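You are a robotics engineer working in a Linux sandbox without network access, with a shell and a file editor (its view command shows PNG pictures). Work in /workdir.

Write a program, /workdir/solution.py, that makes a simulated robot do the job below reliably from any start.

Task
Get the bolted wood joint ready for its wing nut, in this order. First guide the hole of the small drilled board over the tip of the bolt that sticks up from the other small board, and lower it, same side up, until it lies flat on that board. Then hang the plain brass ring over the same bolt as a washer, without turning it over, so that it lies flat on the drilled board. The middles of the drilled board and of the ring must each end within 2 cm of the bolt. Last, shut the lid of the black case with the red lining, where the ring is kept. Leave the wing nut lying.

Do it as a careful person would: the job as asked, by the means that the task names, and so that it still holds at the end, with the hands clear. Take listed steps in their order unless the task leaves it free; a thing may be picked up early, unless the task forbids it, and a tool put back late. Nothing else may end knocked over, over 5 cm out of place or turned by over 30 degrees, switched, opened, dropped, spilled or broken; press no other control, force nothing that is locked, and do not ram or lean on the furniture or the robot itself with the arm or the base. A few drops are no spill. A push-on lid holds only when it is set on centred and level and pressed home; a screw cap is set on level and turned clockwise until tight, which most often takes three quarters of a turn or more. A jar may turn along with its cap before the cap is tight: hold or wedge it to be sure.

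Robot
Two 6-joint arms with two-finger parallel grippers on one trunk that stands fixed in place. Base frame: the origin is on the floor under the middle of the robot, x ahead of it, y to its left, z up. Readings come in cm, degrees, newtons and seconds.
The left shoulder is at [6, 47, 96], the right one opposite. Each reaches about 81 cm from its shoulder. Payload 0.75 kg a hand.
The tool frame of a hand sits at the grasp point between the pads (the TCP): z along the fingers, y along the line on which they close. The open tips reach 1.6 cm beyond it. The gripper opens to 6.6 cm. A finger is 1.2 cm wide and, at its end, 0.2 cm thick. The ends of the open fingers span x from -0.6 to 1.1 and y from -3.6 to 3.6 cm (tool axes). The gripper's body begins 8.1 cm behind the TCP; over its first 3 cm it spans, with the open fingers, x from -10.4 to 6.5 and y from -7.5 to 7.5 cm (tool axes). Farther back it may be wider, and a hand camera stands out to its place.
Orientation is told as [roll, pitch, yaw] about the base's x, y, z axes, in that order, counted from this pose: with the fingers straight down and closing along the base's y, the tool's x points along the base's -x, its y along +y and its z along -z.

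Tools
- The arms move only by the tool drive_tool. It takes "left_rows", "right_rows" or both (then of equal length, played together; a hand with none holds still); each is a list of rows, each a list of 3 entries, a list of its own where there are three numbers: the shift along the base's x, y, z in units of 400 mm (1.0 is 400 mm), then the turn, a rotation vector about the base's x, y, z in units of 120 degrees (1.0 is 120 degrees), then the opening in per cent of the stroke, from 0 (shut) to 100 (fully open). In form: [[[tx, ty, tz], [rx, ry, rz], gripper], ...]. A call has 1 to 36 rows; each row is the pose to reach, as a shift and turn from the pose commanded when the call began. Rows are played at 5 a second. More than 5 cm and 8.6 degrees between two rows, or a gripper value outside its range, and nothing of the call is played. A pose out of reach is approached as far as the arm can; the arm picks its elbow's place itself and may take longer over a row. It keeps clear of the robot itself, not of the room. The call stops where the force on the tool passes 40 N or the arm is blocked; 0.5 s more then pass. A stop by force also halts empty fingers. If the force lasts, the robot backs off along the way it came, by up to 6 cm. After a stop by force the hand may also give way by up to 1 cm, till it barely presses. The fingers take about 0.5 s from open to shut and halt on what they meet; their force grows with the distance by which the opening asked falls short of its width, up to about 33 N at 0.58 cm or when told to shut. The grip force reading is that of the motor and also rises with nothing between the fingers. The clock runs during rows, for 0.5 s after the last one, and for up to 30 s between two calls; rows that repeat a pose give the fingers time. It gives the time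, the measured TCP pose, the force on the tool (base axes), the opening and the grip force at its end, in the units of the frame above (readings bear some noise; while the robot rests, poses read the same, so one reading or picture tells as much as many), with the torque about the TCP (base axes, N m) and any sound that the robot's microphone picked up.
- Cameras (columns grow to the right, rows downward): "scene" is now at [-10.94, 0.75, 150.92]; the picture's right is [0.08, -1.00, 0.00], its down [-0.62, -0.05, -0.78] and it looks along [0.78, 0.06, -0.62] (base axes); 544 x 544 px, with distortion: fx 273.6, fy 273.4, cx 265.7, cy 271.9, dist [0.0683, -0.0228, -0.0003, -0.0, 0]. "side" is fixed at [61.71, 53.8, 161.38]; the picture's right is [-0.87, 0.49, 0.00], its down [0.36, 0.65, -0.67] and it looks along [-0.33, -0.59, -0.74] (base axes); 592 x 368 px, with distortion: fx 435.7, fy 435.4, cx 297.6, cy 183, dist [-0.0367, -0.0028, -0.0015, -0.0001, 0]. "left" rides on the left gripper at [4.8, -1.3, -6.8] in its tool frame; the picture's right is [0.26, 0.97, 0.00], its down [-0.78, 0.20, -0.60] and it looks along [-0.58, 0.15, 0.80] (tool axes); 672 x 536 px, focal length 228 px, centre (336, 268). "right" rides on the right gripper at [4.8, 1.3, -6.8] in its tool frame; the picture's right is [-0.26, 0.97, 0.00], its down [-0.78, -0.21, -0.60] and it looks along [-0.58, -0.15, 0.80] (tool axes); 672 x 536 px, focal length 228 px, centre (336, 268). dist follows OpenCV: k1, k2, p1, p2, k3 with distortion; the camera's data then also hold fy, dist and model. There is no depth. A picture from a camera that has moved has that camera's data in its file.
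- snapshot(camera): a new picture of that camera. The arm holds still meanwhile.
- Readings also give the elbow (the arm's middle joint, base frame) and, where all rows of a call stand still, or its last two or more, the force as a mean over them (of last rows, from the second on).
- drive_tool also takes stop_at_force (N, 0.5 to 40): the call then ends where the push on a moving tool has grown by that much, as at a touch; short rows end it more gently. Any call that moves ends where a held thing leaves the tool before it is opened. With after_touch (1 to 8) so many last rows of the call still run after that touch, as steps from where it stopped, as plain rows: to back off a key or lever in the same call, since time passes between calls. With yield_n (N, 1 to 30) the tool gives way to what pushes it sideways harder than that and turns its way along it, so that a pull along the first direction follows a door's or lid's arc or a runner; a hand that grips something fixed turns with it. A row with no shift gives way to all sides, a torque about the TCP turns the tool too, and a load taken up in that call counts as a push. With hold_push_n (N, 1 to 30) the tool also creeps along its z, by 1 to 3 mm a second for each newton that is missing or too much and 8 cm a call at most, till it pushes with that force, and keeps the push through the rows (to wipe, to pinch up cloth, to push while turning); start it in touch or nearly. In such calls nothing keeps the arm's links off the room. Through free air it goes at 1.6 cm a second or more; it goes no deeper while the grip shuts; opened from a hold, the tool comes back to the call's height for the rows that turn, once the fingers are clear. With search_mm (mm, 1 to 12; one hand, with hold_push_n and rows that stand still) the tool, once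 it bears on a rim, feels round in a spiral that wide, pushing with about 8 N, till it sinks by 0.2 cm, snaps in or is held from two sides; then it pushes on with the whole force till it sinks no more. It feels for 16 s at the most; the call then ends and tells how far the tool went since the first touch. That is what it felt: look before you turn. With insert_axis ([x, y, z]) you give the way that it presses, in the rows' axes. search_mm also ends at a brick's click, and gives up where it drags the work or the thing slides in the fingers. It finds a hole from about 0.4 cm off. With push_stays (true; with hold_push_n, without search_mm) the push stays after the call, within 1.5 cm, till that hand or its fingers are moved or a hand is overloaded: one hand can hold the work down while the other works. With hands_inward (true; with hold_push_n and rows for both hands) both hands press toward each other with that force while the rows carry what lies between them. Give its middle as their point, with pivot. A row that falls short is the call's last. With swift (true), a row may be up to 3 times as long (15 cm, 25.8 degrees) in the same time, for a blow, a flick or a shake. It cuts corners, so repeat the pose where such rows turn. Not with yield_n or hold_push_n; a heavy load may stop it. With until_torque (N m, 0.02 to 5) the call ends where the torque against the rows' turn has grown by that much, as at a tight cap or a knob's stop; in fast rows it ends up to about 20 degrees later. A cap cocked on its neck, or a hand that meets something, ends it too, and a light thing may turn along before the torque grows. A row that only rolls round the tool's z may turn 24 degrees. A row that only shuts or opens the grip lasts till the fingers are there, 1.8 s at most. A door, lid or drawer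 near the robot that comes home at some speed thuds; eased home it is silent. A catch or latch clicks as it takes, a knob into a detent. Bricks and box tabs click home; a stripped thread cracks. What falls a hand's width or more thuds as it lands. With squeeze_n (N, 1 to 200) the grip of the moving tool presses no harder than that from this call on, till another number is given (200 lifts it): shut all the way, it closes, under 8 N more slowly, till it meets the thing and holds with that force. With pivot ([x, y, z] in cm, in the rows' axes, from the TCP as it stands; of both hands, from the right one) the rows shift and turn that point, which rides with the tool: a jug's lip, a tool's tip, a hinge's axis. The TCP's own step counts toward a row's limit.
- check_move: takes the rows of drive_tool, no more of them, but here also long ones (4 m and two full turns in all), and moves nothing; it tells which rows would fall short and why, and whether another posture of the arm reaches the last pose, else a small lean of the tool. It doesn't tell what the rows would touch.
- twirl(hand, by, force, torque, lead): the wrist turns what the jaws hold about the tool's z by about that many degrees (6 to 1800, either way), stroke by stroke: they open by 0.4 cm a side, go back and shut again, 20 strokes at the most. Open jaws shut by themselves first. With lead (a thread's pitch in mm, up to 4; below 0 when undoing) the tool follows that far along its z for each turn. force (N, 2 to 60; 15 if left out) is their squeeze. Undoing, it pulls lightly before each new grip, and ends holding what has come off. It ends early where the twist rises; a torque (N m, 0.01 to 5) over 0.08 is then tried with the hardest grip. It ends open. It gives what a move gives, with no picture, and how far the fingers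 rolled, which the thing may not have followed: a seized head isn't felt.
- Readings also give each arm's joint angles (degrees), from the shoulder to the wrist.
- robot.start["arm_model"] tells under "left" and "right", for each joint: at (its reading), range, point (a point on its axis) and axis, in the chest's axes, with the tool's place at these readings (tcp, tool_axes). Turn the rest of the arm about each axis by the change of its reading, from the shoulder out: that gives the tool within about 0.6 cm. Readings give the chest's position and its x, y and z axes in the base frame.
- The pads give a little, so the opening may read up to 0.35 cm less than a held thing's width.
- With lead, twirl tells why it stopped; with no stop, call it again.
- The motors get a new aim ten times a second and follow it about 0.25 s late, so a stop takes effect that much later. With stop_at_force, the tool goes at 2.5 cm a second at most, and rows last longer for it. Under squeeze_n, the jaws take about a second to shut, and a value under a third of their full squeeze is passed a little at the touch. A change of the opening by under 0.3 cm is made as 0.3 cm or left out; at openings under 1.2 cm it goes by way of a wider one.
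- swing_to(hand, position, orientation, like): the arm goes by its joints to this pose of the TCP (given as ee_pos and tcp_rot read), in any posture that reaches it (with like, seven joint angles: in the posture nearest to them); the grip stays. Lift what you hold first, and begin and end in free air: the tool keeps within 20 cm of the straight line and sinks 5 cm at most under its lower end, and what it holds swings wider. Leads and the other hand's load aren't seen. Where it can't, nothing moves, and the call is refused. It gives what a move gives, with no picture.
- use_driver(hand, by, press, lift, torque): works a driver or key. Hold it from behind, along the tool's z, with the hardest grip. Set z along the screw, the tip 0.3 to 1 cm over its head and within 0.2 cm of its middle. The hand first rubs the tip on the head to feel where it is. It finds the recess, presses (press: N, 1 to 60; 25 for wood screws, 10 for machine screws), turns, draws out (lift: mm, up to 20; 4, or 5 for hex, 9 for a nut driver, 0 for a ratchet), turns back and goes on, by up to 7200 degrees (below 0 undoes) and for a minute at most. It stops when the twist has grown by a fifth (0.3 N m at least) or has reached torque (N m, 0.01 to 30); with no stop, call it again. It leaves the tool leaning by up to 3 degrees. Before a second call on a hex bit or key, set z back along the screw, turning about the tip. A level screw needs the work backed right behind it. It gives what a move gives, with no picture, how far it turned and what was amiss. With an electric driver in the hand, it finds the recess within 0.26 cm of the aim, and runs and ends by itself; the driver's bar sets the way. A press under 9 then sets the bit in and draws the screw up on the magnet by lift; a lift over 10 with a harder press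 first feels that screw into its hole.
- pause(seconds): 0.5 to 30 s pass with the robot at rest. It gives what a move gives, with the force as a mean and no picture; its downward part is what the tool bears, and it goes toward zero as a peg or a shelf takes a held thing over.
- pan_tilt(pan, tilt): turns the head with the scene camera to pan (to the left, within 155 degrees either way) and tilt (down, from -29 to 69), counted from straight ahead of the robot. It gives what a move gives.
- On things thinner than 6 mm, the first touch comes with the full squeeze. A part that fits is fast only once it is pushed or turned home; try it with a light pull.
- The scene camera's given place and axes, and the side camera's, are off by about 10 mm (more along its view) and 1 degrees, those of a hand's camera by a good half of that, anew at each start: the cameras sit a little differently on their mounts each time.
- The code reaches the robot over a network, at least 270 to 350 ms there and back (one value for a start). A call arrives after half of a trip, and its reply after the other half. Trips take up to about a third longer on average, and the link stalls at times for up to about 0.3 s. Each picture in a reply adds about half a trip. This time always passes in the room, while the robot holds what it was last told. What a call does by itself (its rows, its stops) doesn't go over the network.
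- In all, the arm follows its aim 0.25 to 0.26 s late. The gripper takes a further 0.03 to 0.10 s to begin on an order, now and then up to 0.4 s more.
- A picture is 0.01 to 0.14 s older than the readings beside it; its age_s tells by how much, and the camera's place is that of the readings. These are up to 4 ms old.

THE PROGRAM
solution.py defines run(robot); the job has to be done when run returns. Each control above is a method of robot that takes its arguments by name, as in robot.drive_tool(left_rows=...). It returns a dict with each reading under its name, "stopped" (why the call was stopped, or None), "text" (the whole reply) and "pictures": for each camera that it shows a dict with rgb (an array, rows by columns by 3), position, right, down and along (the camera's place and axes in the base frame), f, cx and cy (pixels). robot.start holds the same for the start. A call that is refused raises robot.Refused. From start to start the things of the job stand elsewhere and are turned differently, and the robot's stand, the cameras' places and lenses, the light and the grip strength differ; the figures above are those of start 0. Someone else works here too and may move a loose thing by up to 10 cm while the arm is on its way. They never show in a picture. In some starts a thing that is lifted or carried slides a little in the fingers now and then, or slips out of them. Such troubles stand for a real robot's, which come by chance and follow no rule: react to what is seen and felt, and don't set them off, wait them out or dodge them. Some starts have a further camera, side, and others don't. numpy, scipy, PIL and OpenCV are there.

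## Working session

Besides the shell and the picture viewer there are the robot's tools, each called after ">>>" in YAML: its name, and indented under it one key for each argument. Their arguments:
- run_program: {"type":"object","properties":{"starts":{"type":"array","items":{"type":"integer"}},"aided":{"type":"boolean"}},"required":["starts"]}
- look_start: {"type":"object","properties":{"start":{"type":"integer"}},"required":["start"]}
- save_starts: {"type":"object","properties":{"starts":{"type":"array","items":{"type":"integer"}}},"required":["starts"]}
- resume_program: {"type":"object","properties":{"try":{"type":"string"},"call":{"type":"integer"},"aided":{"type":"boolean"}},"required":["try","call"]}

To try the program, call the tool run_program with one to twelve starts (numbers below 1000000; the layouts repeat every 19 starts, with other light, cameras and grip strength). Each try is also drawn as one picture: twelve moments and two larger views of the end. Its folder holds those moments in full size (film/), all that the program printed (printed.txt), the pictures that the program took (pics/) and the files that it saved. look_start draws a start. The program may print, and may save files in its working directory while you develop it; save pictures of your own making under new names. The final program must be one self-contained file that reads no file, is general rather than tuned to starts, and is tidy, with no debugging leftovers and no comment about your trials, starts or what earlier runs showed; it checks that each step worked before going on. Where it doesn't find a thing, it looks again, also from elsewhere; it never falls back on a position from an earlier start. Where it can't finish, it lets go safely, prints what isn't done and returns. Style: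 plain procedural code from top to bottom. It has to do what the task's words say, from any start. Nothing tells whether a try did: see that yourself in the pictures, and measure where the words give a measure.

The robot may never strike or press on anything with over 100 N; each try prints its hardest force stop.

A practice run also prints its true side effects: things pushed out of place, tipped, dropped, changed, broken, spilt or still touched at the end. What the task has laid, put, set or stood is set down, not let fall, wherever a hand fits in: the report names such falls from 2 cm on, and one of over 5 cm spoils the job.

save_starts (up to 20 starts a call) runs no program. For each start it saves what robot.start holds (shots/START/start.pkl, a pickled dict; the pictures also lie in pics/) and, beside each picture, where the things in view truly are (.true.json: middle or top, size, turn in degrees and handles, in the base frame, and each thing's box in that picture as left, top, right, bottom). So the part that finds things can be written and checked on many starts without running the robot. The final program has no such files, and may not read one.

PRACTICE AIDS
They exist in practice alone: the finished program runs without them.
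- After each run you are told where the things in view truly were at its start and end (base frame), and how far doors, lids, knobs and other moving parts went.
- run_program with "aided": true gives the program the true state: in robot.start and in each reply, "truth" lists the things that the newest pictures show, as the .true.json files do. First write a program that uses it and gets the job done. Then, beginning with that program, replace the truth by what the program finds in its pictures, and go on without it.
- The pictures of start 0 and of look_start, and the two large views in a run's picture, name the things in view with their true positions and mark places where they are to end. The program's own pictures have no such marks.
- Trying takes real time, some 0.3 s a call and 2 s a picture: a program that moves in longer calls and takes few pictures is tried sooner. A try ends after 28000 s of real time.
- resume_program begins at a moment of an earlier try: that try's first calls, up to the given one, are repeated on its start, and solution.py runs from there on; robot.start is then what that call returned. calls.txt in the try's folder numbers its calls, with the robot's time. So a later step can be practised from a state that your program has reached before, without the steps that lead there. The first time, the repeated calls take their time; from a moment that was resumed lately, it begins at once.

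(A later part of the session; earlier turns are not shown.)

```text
truly, at the end (base frame, cm): drilled board middle [45.8, 10.2, 82.8], turned -107.0 degrees; board with bolt middle [45.7, 10.3, 83.1], turned -33.0 degrees; brass ring middle [46.0, 10.1, 84.2], turned -68.0 degrees; red-lined case lid middle [42.0, -14.8, 86.2], turned to -0.0 degrees (shut 0.0, open 104.0); buffing pad middle [38.2, -10.1, 82.9], turned -90.0 degrees; cleaner spray trigger middle [41.7, -30.1, 102.6], turned to -0.0 degrees (shut 0.0, open 22.0); red-lined case middle [42.1, -14.8, 82.5], turned -93.0 degrees; coiled black cable middle [43.9, -18.5, 81.6]; cleaner spray bottle middle [39.3, -32.8, 93.5], turned -132.0 degrees; weed control spray bottle middle [48.5, -32.2, 93.5], turned -132.0 degrees; small screwdriver middle [52.7, 31.2, 82.0], turned -2.0 degrees; wing nut middle [57.0, 13.0, 81.0], turned -90.0 degrees; pliers handle middle [48.7, 33.6, 80.4], turned to 0.0 degrees (shut 0.0, open 30.0); 50 mm bolt middle [59.9, -16.6, 80.9], turned -75.0 degrees; 40 mm bolt middle [59.7, -6.8, 80.9], turned -75.0 degrees; pliers middle [48.5, 35.5, 80.4], turned -12.0 degrees
truly, parts that move: red-lined case lid turns from 0 (shut) to 104 (open) degrees: 104 at the start, -0 to 104 on the way, -0 at the end; cleaner spray trigger turns from 0 (shut) to 22 (open) degrees: -0 at the start, -0 to -0 on the way, -0 at the end; weed control spray trigger turns from 0 (shut) to 22 (open) degrees: -0 at the start, -0 to -0 on the way, -0 at the end; smoked plastic case lid turns from 0 (shut) to 100 (open) degrees: -0 at the start, -0 to -0 on the way, -0 at the end; pliers handle turns from 0 (shut) to 30 (open) degrees: 0 at the start, 0 to 0 on the way, 0 at the end; clear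 storage box lid turns from 0 (shut) to 100 (open) degrees: -0 at the start, -0 to -0 on the way, -0 at the end; parts organiser lid turns from 0 (shut) to 92 (open) degrees: -0 at the start, -0 to -0 on the way, -0 at the end

start 35: the program ran to its end; ended at 181 s after 117 calls; force stops 0; side effects: red case was pushed out of place; picture: runs/016_start35/film.png
truly, at the start (base frame, cm): drilled board middle [41.4, 18.5, 80.9], turned -90.0 degrees; board with bolt middle [42.4, 2.9, 83.1], turned 176.0 degrees; brass ring middle [37.9, -10.3, 85.4], turned -90.0 degrees; red-lined case lid middle [52.7, -15.4, 92.2], turned to 104.0 degrees (shut 0.0, open 104.0); cleaner spray trigger middle [41.7, -30.1, 102.6], turned to -0.0 degrees (shut 0.0, open 22.0); weed control spray trigger middle [50.9, -29.5, 102.6], turned to -0.0 degrees (shut 0.0, open 22.0); cleaner spray bottle middle [39.3, -32.8, 93.5], turned -132.0 degrees; buffing pad middle [37.9, -10.3, 82.9], turned -90.0 degrees; weed control spray bottle middle [48.5, -32.2, 93.5], turned -132.0 degrees; red-lined case middle [42.0, -14.8, 82.5], turned -93.0 degrees; coiled black cable middle [43.8, -18.4, 81.6]; glue bottle cap middle [30.8, -48.3, 91.1], turned -150.0 degrees; glue bottle middle [30.8, -48.3, 86.2], turned -150.0 degrees; putty tin middle [41.3, -53.5, 90.8], turned -150.0 degrees; small screwdriver middle [52.7, 31.2, 82.0], turned -2.0 degrees; steel rod middle [45.3, -56.2, 97.2], turned 2.0 degrees
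truly, at the end (base frame, cm): drilled board middle [42.6, 2.6, 82.8], turned -105.0 degrees; board with bolt middle [42.5, 2.7, 83.1], turned 176.0 degrees; brass ring middle [42.6, 2.5, 84.2], turned -74.0 degrees; red-lined case lid middle [39.9, -18.3, 86.2], turned to -0.0 degrees (shut 0.0, open 104.0); buffing pad middle [40.2, -12.8, 82.9], turned -132.0 degrees; cleaner spray trigger middle [41.8, -32.8, 102.6], turned to -0.0 degrees (shut 0.0, open 22.0); red-lined case middle [39.9, -18.3, 82.5], turned -130.0 degrees; coiled black cable middle [39.2, -22.2, 81.6]; weed control spray trigger middle [50.9, -29.5, 102.6], turned to -0.0 degrees (shut 0.0, open 22.0); cleaner spray bottle middle [38.9, -34.9, 93.5], turned -145.0 degrees; weed control spray bottle middle [48.5, -32.2, 93.5], turned -131.0 degrees; small screwdriver middle [52.7, 31.2, 82.0], turned -2.0 degrees; wing nut middle [57.0, 13.0, 81.0], turned -90.0 degrees; pliers handle middle [48.7, 33.6, 80.4], turned to 0.0 degrees (shut 0.0, open 30.0); pliers middle [48.5, 35.5, 80.4], turned -12.0 degrees; glue bottle cap middle [30.8, -48.3, 91.1], turned -150.0 degrees
truly, parts that move: red-lined case lid turns from 0 (shut) to 104 (open) degrees: 104 at the start, -0 to 104 on the way, -0 at the end; cleaner spray trigger turns from 0 (shut) to 22 (open) degrees: -0 at the start, -0 to -0 on the way, -0 at the end; weed control spray trigger turns from 0 (shut) to 22 (open) degrees: -0 at the start, -0 to -0 on the way, -0 at the end; pliers handle turns from 0 (shut) to 30 (open) degrees: 0 at the start, 0 to 0 on the way, 0 at the end; parts organiser lid turns from 0 (shut) to 92 (open) degrees: -0 at the start, -0 to -0 on the way, -0 at the end; smoked plastic case lid turns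 from 0 (shut) to 100 (open) degrees: -0 at the start, -0 to -0 on the way, -0 at the end; clear storage box lid turns from 0 (shut) to 100 (open) degrees: -0 at the start, -0 to -0 on the way, -0 at the end
shut_lid: the right hand was stopped: stopped in row 13 (right hand): the held thing left the tool; the commanded pose is now the measured one
check_lid: the lid is not shut

start 37: the program ran to its end; ended at 218 s after 136 calls; force stops 0; side effects: none; picture: runs/016_start37/film.png
truly, at the start (base frame, cm): drilled board middle [46.2, 18.5, 80.9], turned -90.0 degrees; board with bolt middle [47.5, 3.0, 83.1], turned 84.0 degrees; brass ring middle [42.9, -15.3, 85.4], turned -90.0 degrees; red-lined case lid middle [57.7, -20.4, 92.2], turned to 104.0 degrees (shut 0.0, open 104.0); cleaner spray trigger middle [46.7, -35.1, 102.6], turned to -0.0 degrees (shut 0.0, open 22.0); weed control spray trigger middle [55.9, -34.5, 102.6], turned to -0.0 degrees (shut 0.0, open 22.0); cleaner spray bottle middle [44.3, -37.8, 93.5], turned -132.0 degrees; buffing pad middle [42.9, -15.3, 82.9], turned -90.0 degrees; weed control spray bottle middle [53.5, -37.2, 93.5], turned -132.0 degrees; glue bottle cap middle [35.8, -53.3, 91.1], turned -150.0 degrees; red-lined case middle [47.0, -19.8, 82.5], turned -93.0 degrees; coiled black cable middle [48.8, -23.4, 81.6]; glue bottle middle [35.8, -53.3, 86.2], turned -150.0 degrees; putty tin middle [46.3, -58.5, 90.8], turned -150.0 degrees; steel rod middle [50.3, -61.2, 97.2], turned 2.0 degrees; wax tin middle [45.3, -58.5, 85.0], turned -150.0 degrees
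truly, at the end (base frame, cm): drilled board middle [47.5, 3.0, 82.8], turned -110.0 degrees; board with bolt middle [47.4, 3.1, 83.1], turned 84.0 degrees; brass ring middle [47.8, 3.0, 84.2], turned -71.0 degrees; red-lined case lid middle [46.3, -20.3, 86.2], turned to -0.0 degrees (shut 0.0, open 104.0); buffing pad middle [42.1, -16.0, 82.9], turned -89.0 degrees; red-lined case middle [46.4, -20.3, 82.5], turned -90.0 degrees; cleaner spray trigger middle [46.7, -35.1, 102.6], turned to -0.0 degrees (shut 0.0, open 22.0); coiled black cable middle [48.3, -23.8, 81.6]; weed control spray trigger middle [55.9, -34.5, 102.6], turned to -0.0 degrees (shut 0.0, open 22.0); cleaner spray bottle middle [44.3, -37.8, 93.5], turned -132.0 degrees; weed control spray bottle middle [53.5, -37.2, 93.5], turned -132.0 degrees; small screwdriver middle [57.7, 26.2, 82.0], turned -2.0 degrees; wing nut middle [62.0, 8.0, 81.0], turned -90.0 degrees; pliers handle middle [53.7, 28.6, 80.4], turned to 0.0 degrees (shut 0.0, open 30.0); pliers middle [53.5, 30.5, 80.4], turned -12.0 degrees; bent chrome tube middle [62.6, 25.3, 81.1], turned -106.0 degrees
truly, parts that move: red-lined case lid turns from 0 (shut) to 104 (open) degrees: 104 at the start, 0 to 104 on the way, -0 at the end; cleaner spray trigger turns from 0 (shut) to 22 (open) degrees: -0 at the start, -0 to -0 on the way, -0 at the end; weed control spray trigger turns from 0 (shut) to 22 (open) degrees: -0 at the start, -0 to -0 on the way, -0 at the end; pliers handle turns from 0 (shut) to 30 (open) degrees: 0 at the start, 0 to 0 on the way, 0 at the end; parts organiser lid turns from 0 (shut) to 92 (open) degrees: -0 at the start, -0 to -0 on the way, -0 at the end; smoked plastic case lid turns from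 0 (shut) to 100 (open) degrees: -0 at the start, -0 to -0 on the way, -0 at the end; clear storage box lid turns from 0 (shut) to 100 (open) degrees: -0 at the start, -0 to -0 on the way, -0 at the end
hang_ring: the joint was not found
check_ring: the ring is not round the bolt

start 38: the program ran to its end; ended at 205 s after 132 calls; force stops 0; side effects: none; picture: runs/016_start38/film.png
truly, at the start (base frame, cm): drilled board middle [39.1, 24.4, 80.9], turned -90.0 degrees; board with bolt middle [44.4, 6.4, 83.1], turned 22.0 degrees; brass ring middle [37.9, -10.3, 85.4], turned -90.0 degrees; red-lined case lid middle [52.7, -15.4, 92.2], turned to 104.0 degrees (shut 0.0, open 104.0); cleaner spray trigger middle [41.7, -30.1, 102.6], turned to -0.0 degrees (shut 0.0, open 22.0); weed control spray trigger middle [50.9, -29.5, 102.6], turned to -0.0 degrees (shut 0.0, open 22.0); cleaner spray bottle middle [39.3, -32.8, 93.5], turned -132.0 degrees; buffing pad middle [37.9, -10.3, 82.9], turned -90.0 degrees; red-lined case middle [42.0, -14.8, 82.5], turned -93.0 degrees; weed control spray bottle middle [48.5, -32.2, 93.5], turned -132.0 degrees; coiled black cable middle [43.8, -18.4, 81.6]; glue bottle cap middle [30.8, -48.3, 91.1], turned -150.0 degrees; smoked plastic case lid middle [69.9, -12.1, 104.3], turned to -0.0 degrees (shut 0.0, open 100.0); glue bottle middle [30.8, -48.3, 86.2], turned -150.0 degrees; smoked plastic case middle [70.0, -12.1, 101.0], turned -90.0 degrees; wing nut middle [57.0, 13.0, 81.0], turned -90.0 degrees
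truly, at the end (base frame, cm): drilled board middle [44.4, 6.6, 82.8], turned -110.0 degrees; board with bolt middle [44.3, 6.5, 83.1], turned 22.0 degrees; brass ring middle [44.8, 6.4, 84.2], turned -76.0 degrees; red-lined case lid middle [42.0, -14.8, 86.2], turned to -0.0 degrees (shut 0.0, open 104.0); buffing pad middle [37.9, -10.3, 82.9], turned -90.0 degrees; red-lined case middle [42.0, -14.8, 82.5], turned -93.0 degrees; cleaner spray trigger middle [41.7, -30.1, 102.6], turned to -0.0 degrees (shut 0.0, open 22.0); coiled black cable middle [43.8, -18.4, 81.6]; cleaner spray bottle middle [39.3, -32.8, 93.5], turned -132.0 degrees; weed control spray trigger middle [50.9, -29.5, 102.6], turned to -0.0 degrees (shut 0.0, open 22.0); weed control spray bottle middle [48.5, -32.2, 93.5], turned -132.0 degrees; small screwdriver middle [52.7, 31.2, 82.0], turned -2.0 degrees; wing nut middle [57.0, 13.0, 81.0], turned -90.0 degrees; pliers handle middle [48.7, 33.6, 80.4], turned to 0.0 degrees (shut 0.0, open 30.0); pliers middle [48.5, 35.5, 80.4], turned -12.0 degrees; bent chrome tube middle [57.6, 30.3, 81.1], turned -106.0 degrees
truly, parts that move: red-lined case lid turns from 0 (shut) to 104 (open) degrees: 104 at the start, -0 to 104 on the way, -0 at the end; cleaner spray trigger turns from 0 (shut) to 22 (open) degrees: -0 at the start, -0 to -0 on the way, -0 at the end; weed control spray trigger turns from 0 (shut) to 22 (open) degrees: -0 at the start, -0 to -0 on the way, -0 at the end; smoked plastic case lid turns from 0 (shut) to 100 (open) degrees: -0 at the start, -0 to -0 on the way, -0 at the end; pliers handle turns from 0 (shut) to 30 (open) degrees: 0 at the start, 0 to 0 on the way, 0 at the end; hand drill crank turns from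 0 (shut) to 360 (open) degrees: 0 at the start, 0 to 0 on the way, 0 at the end; hand drill chuck turns from 0 (shut) to 360 (open) degrees: 0 at the start, 0 to 0 on the way, 0 at the end; parts organiser lid turns from 0 (shut) to 92 (open) degrees: -0 at the start, -0 to -0 on the way, -0 at the end
mount_board: the thing slipped out of the fingers
check_board: the drilled board is not on the bolt

start 39: the program ran to its end; ended at 334 s after 211 calls; force stops 0; side effects: none; picture: runs/016_start39/film.png
truly, at the start (base frame, cm): drilled board middle [44.2, 20.6, 80.9], turned -90.0 degrees; board with bolt middle [49.9, 4.2, 83.1], turned -50.0 degrees; brass ring middle [42.9, -15.3, 85.4], turned -90.0 degrees; red-lined case lid middle [57.7, -20.4, 92.2], turned to 104.0 degrees (shut 0.0, open 104.0); cleaner spray trigger middle [46.7, -35.1, 102.6], turned to -0.0 degrees (shut 0.0, open 22.0); buffing pad middle [42.9, -15.3, 82.9], turned -90.0 degrees; weed control spray trigger middle [55.9, -34.5, 102.6], turned to -0.0 degrees (shut 0.0, open 22.0); cleaner spray bottle middle [44.3, -37.8, 93.5], turned -132.0 degrees; red-lined case middle [47.0, -19.8, 82.5], turned -93.0 degrees; coiled black cable middle [48.8, -23.4, 81.6]; weed control spray bottle middle [53.5, -37.2, 93.5], turned -132.0 degrees; glue bottle cap middle [35.8, -53.3, 91.1], turned -150.0 degrees; small screwdriver middle [57.7, 26.2, 82.0], turned -2.0 degrees; glue bottle middle [35.8, -53.3, 86.2], turned -150.0 degrees; smoked plastic case lid middle [74.9, -17.1, 104.3], turned to -0.0 degrees (shut 0.0, open 100.0)
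truly, at the end (base frame, cm): drilled board middle [50.0, 4.2, 82.8], turned -108.0 degrees; board with bolt middle [50.0, 4.2, 83.1], turned -50.0 degrees; brass ring middle [50.2, 4.3, 84.2], turned -70.0 degrees; red-lined case lid middle [46.6, -20.1, 86.2], turned to -0.0 degrees (shut 0.0, open 104.0); buffing pad middle [42.8, -15.4, 82.9], turned -90.0 degrees; cleaner spray trigger middle [46.7, -35.1, 102.6], turned to -0.0 degrees (shut 0.0, open 22.0); red-lined case middle [46.7, -20.1, 82.5], turned -92.0 degrees; coiled black cable middle [48.5, -23.7, 81.6]; cleaner spray bottle middle [44.3, -37.8, 93.5], turned -132.0 degrees; weed control spray trigger middle [55.9, -34.5, 102.6], turned to -0.0 degrees (shut 0.0, open 22.0); weed control spray bottle middle [53.5, -37.2, 93.5], turned -132.0 degrees; small screwdriver middle [57.7, 26.2, 82.0], turned -2.0 degrees; wing nut middle [62.0, 8.0, 81.0], turned -90.0 degrees; pliers handle middle [53.7, 28.6, 80.4], turned to 0.0 degrees (shut 0.0, open 30.0); 50 mm bolt middle [64.9, -21.6, 80.9], turned -75.0 degrees; 40 mm bolt middle [64.7, -11.8, 80.9], turned -75.0 degrees
truly, parts that move: red-lined case lid turns from 0 (shut) to 104 (open) degrees: 104 at the start, -0 to 104 on the way, -0 at the end; cleaner spray trigger turns from 0 (shut) to 22 (open) degrees: -0 at the start, -0 to -0 on the way, -0 at the end; weed control spray trigger turns from 0 (shut) to 22 (open) degrees: -0 at the start, -0 to -0 on the way, -0 at the end; smoked plastic case lid turns from 0 (shut) to 100 (open) degrees: -0 at the start, -0 to -0 on the way, -0 at the end; pliers handle turns from 0 (shut) to 30 (open) degrees: 0 at the start, 0 to 0 on the way, 0 at the end; oilstone box lid turns from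 0 (shut) to 108 (open) degrees: 108 at the start, 108 to 108 on the way, 108 at the end; clear storage box lid turns from 0 (shut) to 100 (open) degrees: -0 at the start, -0 to -0 on the way, -0 at the end; parts organiser lid turns from 0 (shut) to 92 (open) degrees: -0 at the start, -0 to -0 on the way, -0 at the end
hang_ring: the joint was not found
check_ring: the ring is not round the bolt
hang_ring: the joint was not found
check_ring: the ring is not round the bolt
hang_ring: the joint was not found
check_ring: the ring is not round the bolt

start 40: the program ran to its end; ended at 185 s after 110 calls; force stops 0; side effects: none; picture: runs/016_start40/film.png
truly, at the start (base frame, cm): drilled board middle [42.2, 16.3, 80.9], turned -90.0 degrees; board with bolt middle [39.2, 4.8, 83.1], turned 30.0 degrees; brass ring middle [37.9, -15.3, 85.4], turned -90.0 degrees; red-lined case lid middle [52.7, -20.4, 92.2], turned to 104.0 degrees (shut 0.0, open 104.0); cleaner spray trigger middle [41.7, -35.1, 102.6], turned to -0.0 degrees (shut 0.0, open 22.0); weed control spray trigger middle [50.9, -34.5, 102.6], turned to -0.0 degrees (shut 0.0, open 22.0); cleaner spray bottle middle [39.3, -37.8, 93.5], turned -132.0 degrees; weed control spray bottle middle [48.5, -37.2, 93.5], turned -132.0 degrees; coiled black cable middle [43.8, -23.4, 81.6]; buffing pad middle [37.9, -15.3, 82.9], turned -90.0 degrees; red-lined case middle [42.0, -19.8, 82.5], turned -93.0 degrees; glue bottle cap middle [30.8, -53.3, 91.1], turned -150.0 degrees; smoked plastic case lid middle [69.9, -17.1, 104.3], turned to -0.0 degrees (shut 0.0, open 100.0); glue bottle middle [30.8, -53.3, 86.2], turned -150.0 degrees; putty tin middle [41.3, -58.5, 90.8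], turned -150.0 degrees; steel rod middle [45.3, -61.2, 97.2], turned 2.0 degrees
truly, at the end (base frame, cm): drilled board middle [39.3, 4.9, 82.8], turned -115.0 degrees; board with bolt middle [39.2, 4.9, 83.1], turned 30.0 degrees; brass ring middle [39.4, 4.7, 84.2], turned -74.0 degrees; red-lined case lid middle [42.0, -19.9, 86.2], turned to -0.0 degrees (shut 0.0, open 104.0); buffing pad middle [38.0, -15.4, 82.9], turned -90.0 degrees; cleaner spray trigger middle [41.7, -35.1, 102.6], turned to -0.0 degrees (shut 0.0, open 22.0); red-lined case middle [42.1, -19.9, 82.5], turned -93.0 degrees; coiled black cable middle [43.8, -23.5, 81.6]; cleaner spray bottle middle [39.3, -37.8, 93.5], turned -132.0 degrees; weed control spray bottle middle [48.5, -37.2, 93.5], turned -132.0 degrees; small screwdriver middle [52.7, 26.2, 82.0], turned -2.0 degrees; wing nut middle [57.0, 8.0, 81.0], turned -90.0 degrees; pliers handle middle [48.7, 28.6, 80.4], turned to 0.0 degrees (shut 0.0, open 30.0); pliers middle [48.5, 30.5, 80.4], turned -12.0 degrees; smoked plastic case middle [70.0, -17.1, 101.0], turned -90.0 degrees; bent chrome tube middle [57.6, 25.3, 81.1], turned -106.0 degrees
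truly, parts that move: red-lined case lid turns from 0 (shut) to 104 (open) degrees: 104 at the start, -0 to 104 on the way, -0 at the end; cleaner spray trigger turns from 0 (shut) to 22 (open) degrees: -0 at the start, -0 to -0 on the way, -0 at the end; weed control spray trigger turns from 0 (shut) to 22 (open) degrees: -0 at the start, -0 to -0 on the way, -0 at the end; smoked plastic case lid turns from 0 (shut) to 100 (open) degrees: -0 at the start, -0 to -0 on the way, -0 at the end; pliers handle turns from 0 (shut) to 30 (open) degrees: 0 at the start, 0 to 0 on the way, 0 at the end; parts organiser lid turns from 0 (shut) to 92 (open) degrees: -0 at the start, -0 to -0 on the way, -0 at the end; clear storage box lid turns from 0 (shut) to 100 (open) degrees: -0 at the start, -0 to -0 on the way, -0 at the end

start 41: the program ran to its end; ended at 596 s after 358 calls; force stops 0; side effects: none; picture: runs/016_start41/film.png
truly, at the start (base frame, cm): drilled board middle [37.3, 19.0, 80.9], turned -90.0 degrees; board with bolt middle [39.6, 4.6, 83.1], turned -95.0 degrees; brass ring middle [37.9, -15.3, 85.4], turned -90.0 degrees; red-lined case lid middle [52.7, -20.4, 92.2], turned to 104.0 degrees (shut 0.0, open 104.0); cleaner spray trigger middle [41.7, -35.1, 102.6], turned to -0.0 degrees (shut 0.0, open 22.0); weed control spray trigger middle [50.9, -34.5, 102.6], turned to -0.0 degrees (shut 0.0, open 22.0); cleaner spray bottle middle [39.3, -37.8, 93.5], turned -132.0 degrees; weed control spray bottle middle [48.5, -37.2, 93.5], turned -132.0 degrees; buffing pad middle [37.9, -15.3, 82.9], turned -90.0 degrees; coiled black cable middle [43.8, -23.4, 81.6]; red-lined case middle [42.0, -19.8, 82.5], turned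 -93.0 degrees; glue bottle cap middle [30.8, -53.3, 91.1], turned -150.0 degrees; glue bottle middle [30.8, -53.3, 86.2], turned -150.0 degrees; smoked plastic case lid middle [69.9, -17.1, 104.3], turned to -0.0 degrees (shut 0.0, open 100.0); putty tin middle [41.3, -58.5, 90.8], turned -150.0 degrees; steel rod middle [45.3, -61.2, 97.2], turned 2.0 degrees
truly, at the end (base frame, cm): drilled board middle [43.6, 2.3, 82.1], turned -126.0 degrees; board with bolt middle [37.4, 6.5, 83.1], turned -103.0 degrees; brass ring middle [51.5, -3.7, 80.4], turned -100.0 degrees; red-lined case lid middle [52.7, -20.4, 92.2], turned to 104.0 degrees (shut 0.0, open 104.0); wing nut middle [57.0, 8.0, 81.0], turned -90.0 degrees; cleaner spray trigger middle [41.7, -35.1, 102.6], turned to -0.0 degrees (shut 0.0, open 22.0); buffing pad middle [37.9, -15.3, 82.9], turned -90.0 degrees; small screwdriver middle [52.7, 26.2, 82.0], turned -2.0 degrees; pliers handle middle [48.7, 28.6, 80.4], turned to 0.0 degrees (shut 0.0, open 30.0); pliers middle [48.5, 30.5, 80.4], turned -12.0 degrees; red-lined case middle [42.0, -19.8, 82.5], turned -93.0 degrees; bent chrome tube middle [57.6, 25.3, 81.1], turned -106.0 degrees; weed control spray trigger middle [50.9, -34.5, 102.6], turned to -0.0 degrees (shut 0.0, open 22.0); cleaner spray bottle middle [39.3, -37.8, 93.5], turned -132.0 degrees; coiled black cable middle [43.8, -23.4, 81.6]; glue bottle cap middle [30.8, -53.3, 91.1], turned -150.0 degrees
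truly, parts that move: red-lined case lid turns from 0 (shut) to 104 (open) degrees: 104 at the start, 104 to 104 on the way, 104 at the end; cleaner spray trigger turns from 0 (shut) to 22 (open) degrees: -0 at the start, -0 to -0 on the way, -0 at the end; weed control spray trigger turns from 0 (shut) to 22 (open) degrees: -0 at the start, -0 to -0 on the way, -0 at the end; smoked plastic case lid turns from 0 (shut) to 100 (open) degrees: -0 at the start, -0 to -0 on the way, -0 at the end; pliers handle turns from 0 (shut) to 30 (open) degrees: 0 at the start, 0 to 0 on the way, 0 at the end; parts organiser lid turns from 0 (shut) to 92 (open) degrees: -0 at the start, -0 to -0 on the way, -0 at the end; hand drill crank turns from 0 (shut) to 360 (open) degrees: 0 at the start, 0 to 0 on the way, 0 at the end; oilstone box lid turns from 0 (shut) to 108 (open) degrees: 108 at the start, 108 to 108 on the way, 108 at the end
check_ring: the drilled board is not on the bolt
check_ring: the drilled board is not on the bolt
hang_ring: the joint was not found
check_ring: the drilled board was not found
hang_ring: the hand could not close in
check_ring: the drilled board was not found
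hang_ring: the hand could not close in
check_ring: the drilled board was not found
hang_ring: the joint was not found
check_ring: the drilled board is not on the bolt
Not done: hanging the ring on the bolt, shutting the lid

start 42: the program ran to its end; ended at 577 s after 381 calls; force stops 0; side effects: none; picture: runs/016_start42/film.png
truly, at the start (base frame, cm): drilled board middle [41.4, 21.0, 80.9], turned -90.0 degrees; board with bolt middle [39.1, 6.2, 83.1], turned -84.0 degrees; brass ring middle [37.9, -15.3, 85.4], turned -90.0 degrees; red-lined case lid middle [52.7, -20.4, 92.2], turned to 104.0 degrees (shut 0.0, open 104.0); cleaner spray trigger middle [41.7, -35.1, 102.6], turned to -0.0 degrees (shut 0.0, open 22.0); weed control spray trigger middle [50.9, -34.5, 102.6], turned to -0.0 degrees (shut 0.0, open 22.0); cleaner spray bottle middle [39.3, -37.8, 93.5], turned -132.0 degrees; buffing pad middle [37.9, -15.3, 82.9], turned -90.0 degrees; red-lined case middle [42.0, -19.8, 82.5], turned -93.0 degrees; coiled black cable middle [43.8, -23.4, 81.6]; weed control spray bottle middle [48.5, -37.2, 93.5], turned -132.0 degrees; glue bottle cap middle [30.8, -53.3, 91.1], turned -150.0 degrees; wing nut middle [57.0, 8.0, 81.0], turned -90.0 degrees; smoked plastic case lid middle [69.9, -17.1, 104.3], turned to -0.0 degrees (shut 0.0, open 100.0); small screwdriver middle [52.7, 26.2, 82.0], turned -2.0 degrees; glue bottle middle [30.8, -53.3, 86.2], turned -150.0 degrees
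truly, at the end (base frame, cm): drilled board middle [42.5, 4.7, 82.2], turned -126.0 degrees; board with bolt middle [36.0, 8.4, 83.1], turned -90.0 degrees; brass ring middle [49.5, -2.2, 80.4], turned -49.0 degrees; red-lined case lid middle [52.7, -20.4, 92.2], turned to 104.0 degrees (shut 0.0, open 104.0); cleaner spray trigger middle [41.7, -35.1, 102.6], turned to -0.0 degrees (shut 0.0, open 22.0); small screwdriver middle [52.7, 26.2, 82.0], turned -2.0 degrees; pliers handle middle [48.7, 28.6, 80.4], turned to 0.0 degrees (shut 0.0, open 30.0); pliers middle [48.5, 30.5, 80.4], turned -12.0 degrees; weed control spray trigger middle [50.9, -34.5, 102.6], turned to -0.0 degrees (shut 0.0, open 22.0); wing nut middle [57.0, 8.0, 81.0], turned -90.0 degrees; cleaner spray bottle middle [39.3, -37.8, 93.5], turned -132.0 degrees; bent chrome tube middle [57.6, 25.3, 81.1], turned -106.0 degrees; glue bottle cap middle [30.8, -53.3, 91.1], turned -150.0 degrees; buffing pad middle [37.8, -15.3, 82.9], turned -90.0 degrees; weed control spray bottle middle [48.5, -37.2, 93.5], turned -132.0 degrees; hand drill middle [43.0, 50.6, 81.8], turned 100.0 degrees
truly, parts that move: red-lined case lid turns from 0 (shut) to 104 (open) degrees: 104 at the start, 104 to 104 on the way, 104 at the end; cleaner spray trigger turns from 0 (shut) to 22 (open) degrees: -0 at the start, -0 to -0 on the way, -0 at the end; weed control spray trigger turns from 0 (shut) to 22 (open) degrees: -0 at the start, -0 to -0 on the way, -0 at the end; smoked plastic case lid turns from 0 (shut) to 100 (open) degrees: -0 at the start, -0 to -0 on the way, -0 at the end; pliers handle turns from 0 (shut) to 30 (open) degrees: 0 at the start, 0 to 0 on the way, 0 at the end; oilstone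 box lid turns from 0 (shut) to 108 (open) degrees: 108 at the start, 108 to 108 on the way, 108 at the end; parts organiser lid turns from 0 (shut) to 92 (open) degrees: -0 at the start, -0 to -0 on the way, -0 at the end
check_ring: the drilled board is not on the bolt
hang_ring: the joint was not found
check_ring: the drilled board was not found
hang_ring: the joint was not found
check_ring: the drilled board is not on the bolt
hang_ring: the joint was not found
check_ring: the drilled board is not on the bolt
hang_ring: the joint was not found
check_ring: the drilled board is not on the bolt
hang_ring: the joint was not found
check_ring: the drilled board is not on the bolt
Not done: hanging the ring on the bolt, shutting the lid

start 43: the program ran to its end; ended at 178 s after 102 calls; force stops 0; side effects: none; picture: runs/016_start43/film.png
truly, at the start (base frame, cm): drilled board middle [35.3, 15.3, 80.9], turned -90.0 degrees; board with bolt middle [34.0, -1.9, 83.1], turned 5.0 degrees; brass ring middle [32.9, -15.3, 85.4], turned -90.0 degrees; red-lined case lid middle [47.7, -20.4, 92.2], turned to 104.0 degrees (shut 0.0, open 104.0); cleaner spray trigger middle [36.7, -35.1, 102.6], turned to -0.0 degrees (shut 0.0, open 22.0); weed control spray trigger middle [45.9, -34.5, 102.6], turned to -0.0 degrees (shut 0.0, open 22.0); cleaner spray bottle middle [34.3, -37.8, 93.5], turned -132.0 degrees; weed control spray bottle middle [43.5, -37.2, 93.5], turned -132.0 degrees; coiled black cable middle [38.8, -23.4, 81.6]; buffing pad middle [32.9, -15.3, 82.9], turned -90.0 degrees; red-lined case middle [37.0, -19.8, 82.5], turned -93.0 degrees; glue bottle cap middle [26.5, -53.0, 91.1], turned -152.0 degrees; smoked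 plastic case lid middle [64.9, -17.2, 104.3], turned to -0.0 degrees (shut 0.0, open 100.0); smoked plastic case middle [65.0, -17.2, 101.0], turned -90.0 degrees; glue bottle middle [26.5, -53.0, 86.2], turned -152.0 degrees; wing nut middle [52.0, 8.0, 81.0], turned -90.0 degrees
truly, at the end (base frame, cm): drilled board middle [34.1, -1.8, 82.8], turned -104.0 degrees; board with bolt middle [34.1, -1.9, 83.1], turned 5.0 degrees; brass ring middle [34.3, -2.2, 84.2], turned -79.0 degrees; red-lined case lid middle [36.9, -19.9, 86.2], turned to -0.0 degrees (shut 0.0, open 104.0); buffing pad middle [33.0, -15.3, 82.9], turned -90.0 degrees; cleaner spray trigger middle [36.7, -35.1, 102.6], turned to -0.0 degrees (shut 0.0, open 22.0); red-lined case middle [37.0, -19.9, 82.5], turned -93.0 degrees; coiled black cable middle [38.8, -23.5, 81.6]; weed control spray trigger middle [45.9, -34.5, 102.6], turned to -0.0 degrees (shut 0.0, open 22.0); cleaner spray bottle middle [34.3, -37.8, 93.5], turned -132.0 degrees; weed control spray bottle middle [43.5, -37.2, 93.5], turned -132.0 degrees; small screwdriver middle [47.7, 26.2, 82.0], turned -2.0 degrees; wing nut middle [52.0, 8.0, 81.0], turned -90.0 degrees; pliers handle middle [43.7, 28.6, 80.4], turned to 0.0 degrees (shut 0.0, open 30.0); pliers middle [43.5, 30.5, 80.4], turned -12.0 degrees; bent chrome tube middle [52.7, 25.3, 81.1], turned -106.0 degrees
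truly, parts that move: red-lined case lid turns from 0 (shut) to 104 (open) degrees: 104 at the start, -0 to 104 on the way, -0 at the end; cleaner spray trigger turns from 0 (shut) to 22 (open) degrees: -0 at the start, -0 to -0 on the way, -0 at the end; weed control spray trigger turns from 0 (shut) to 22 (open) degrees: -0 at the start, -0 to -0 on the way, -0 at the end; smoked plastic case lid turns from 0 (shut) to 100 (open) degrees: -0 at the start, -0 to -0 on the way, -0 at the end; pliers handle turns from 0 (shut) to 30 (open) degrees: 0 at the start, 0 to 0 on the way, 0 at the end; oilstone box lid turns from 0 (shut) to 108 (open) degrees: 108 at the start, 108 to 108 on the way, 108 at the end; parts organiser lid turns from 0 (shut) to 92 (open) degrees: -0 at the start, -0 to -0 on the way, -0 at the end; clear storage box lid turns from 0 (shut) to 100 (open) degrees: -0 at the start, -0 to -0 on the way, -0 at the end
```

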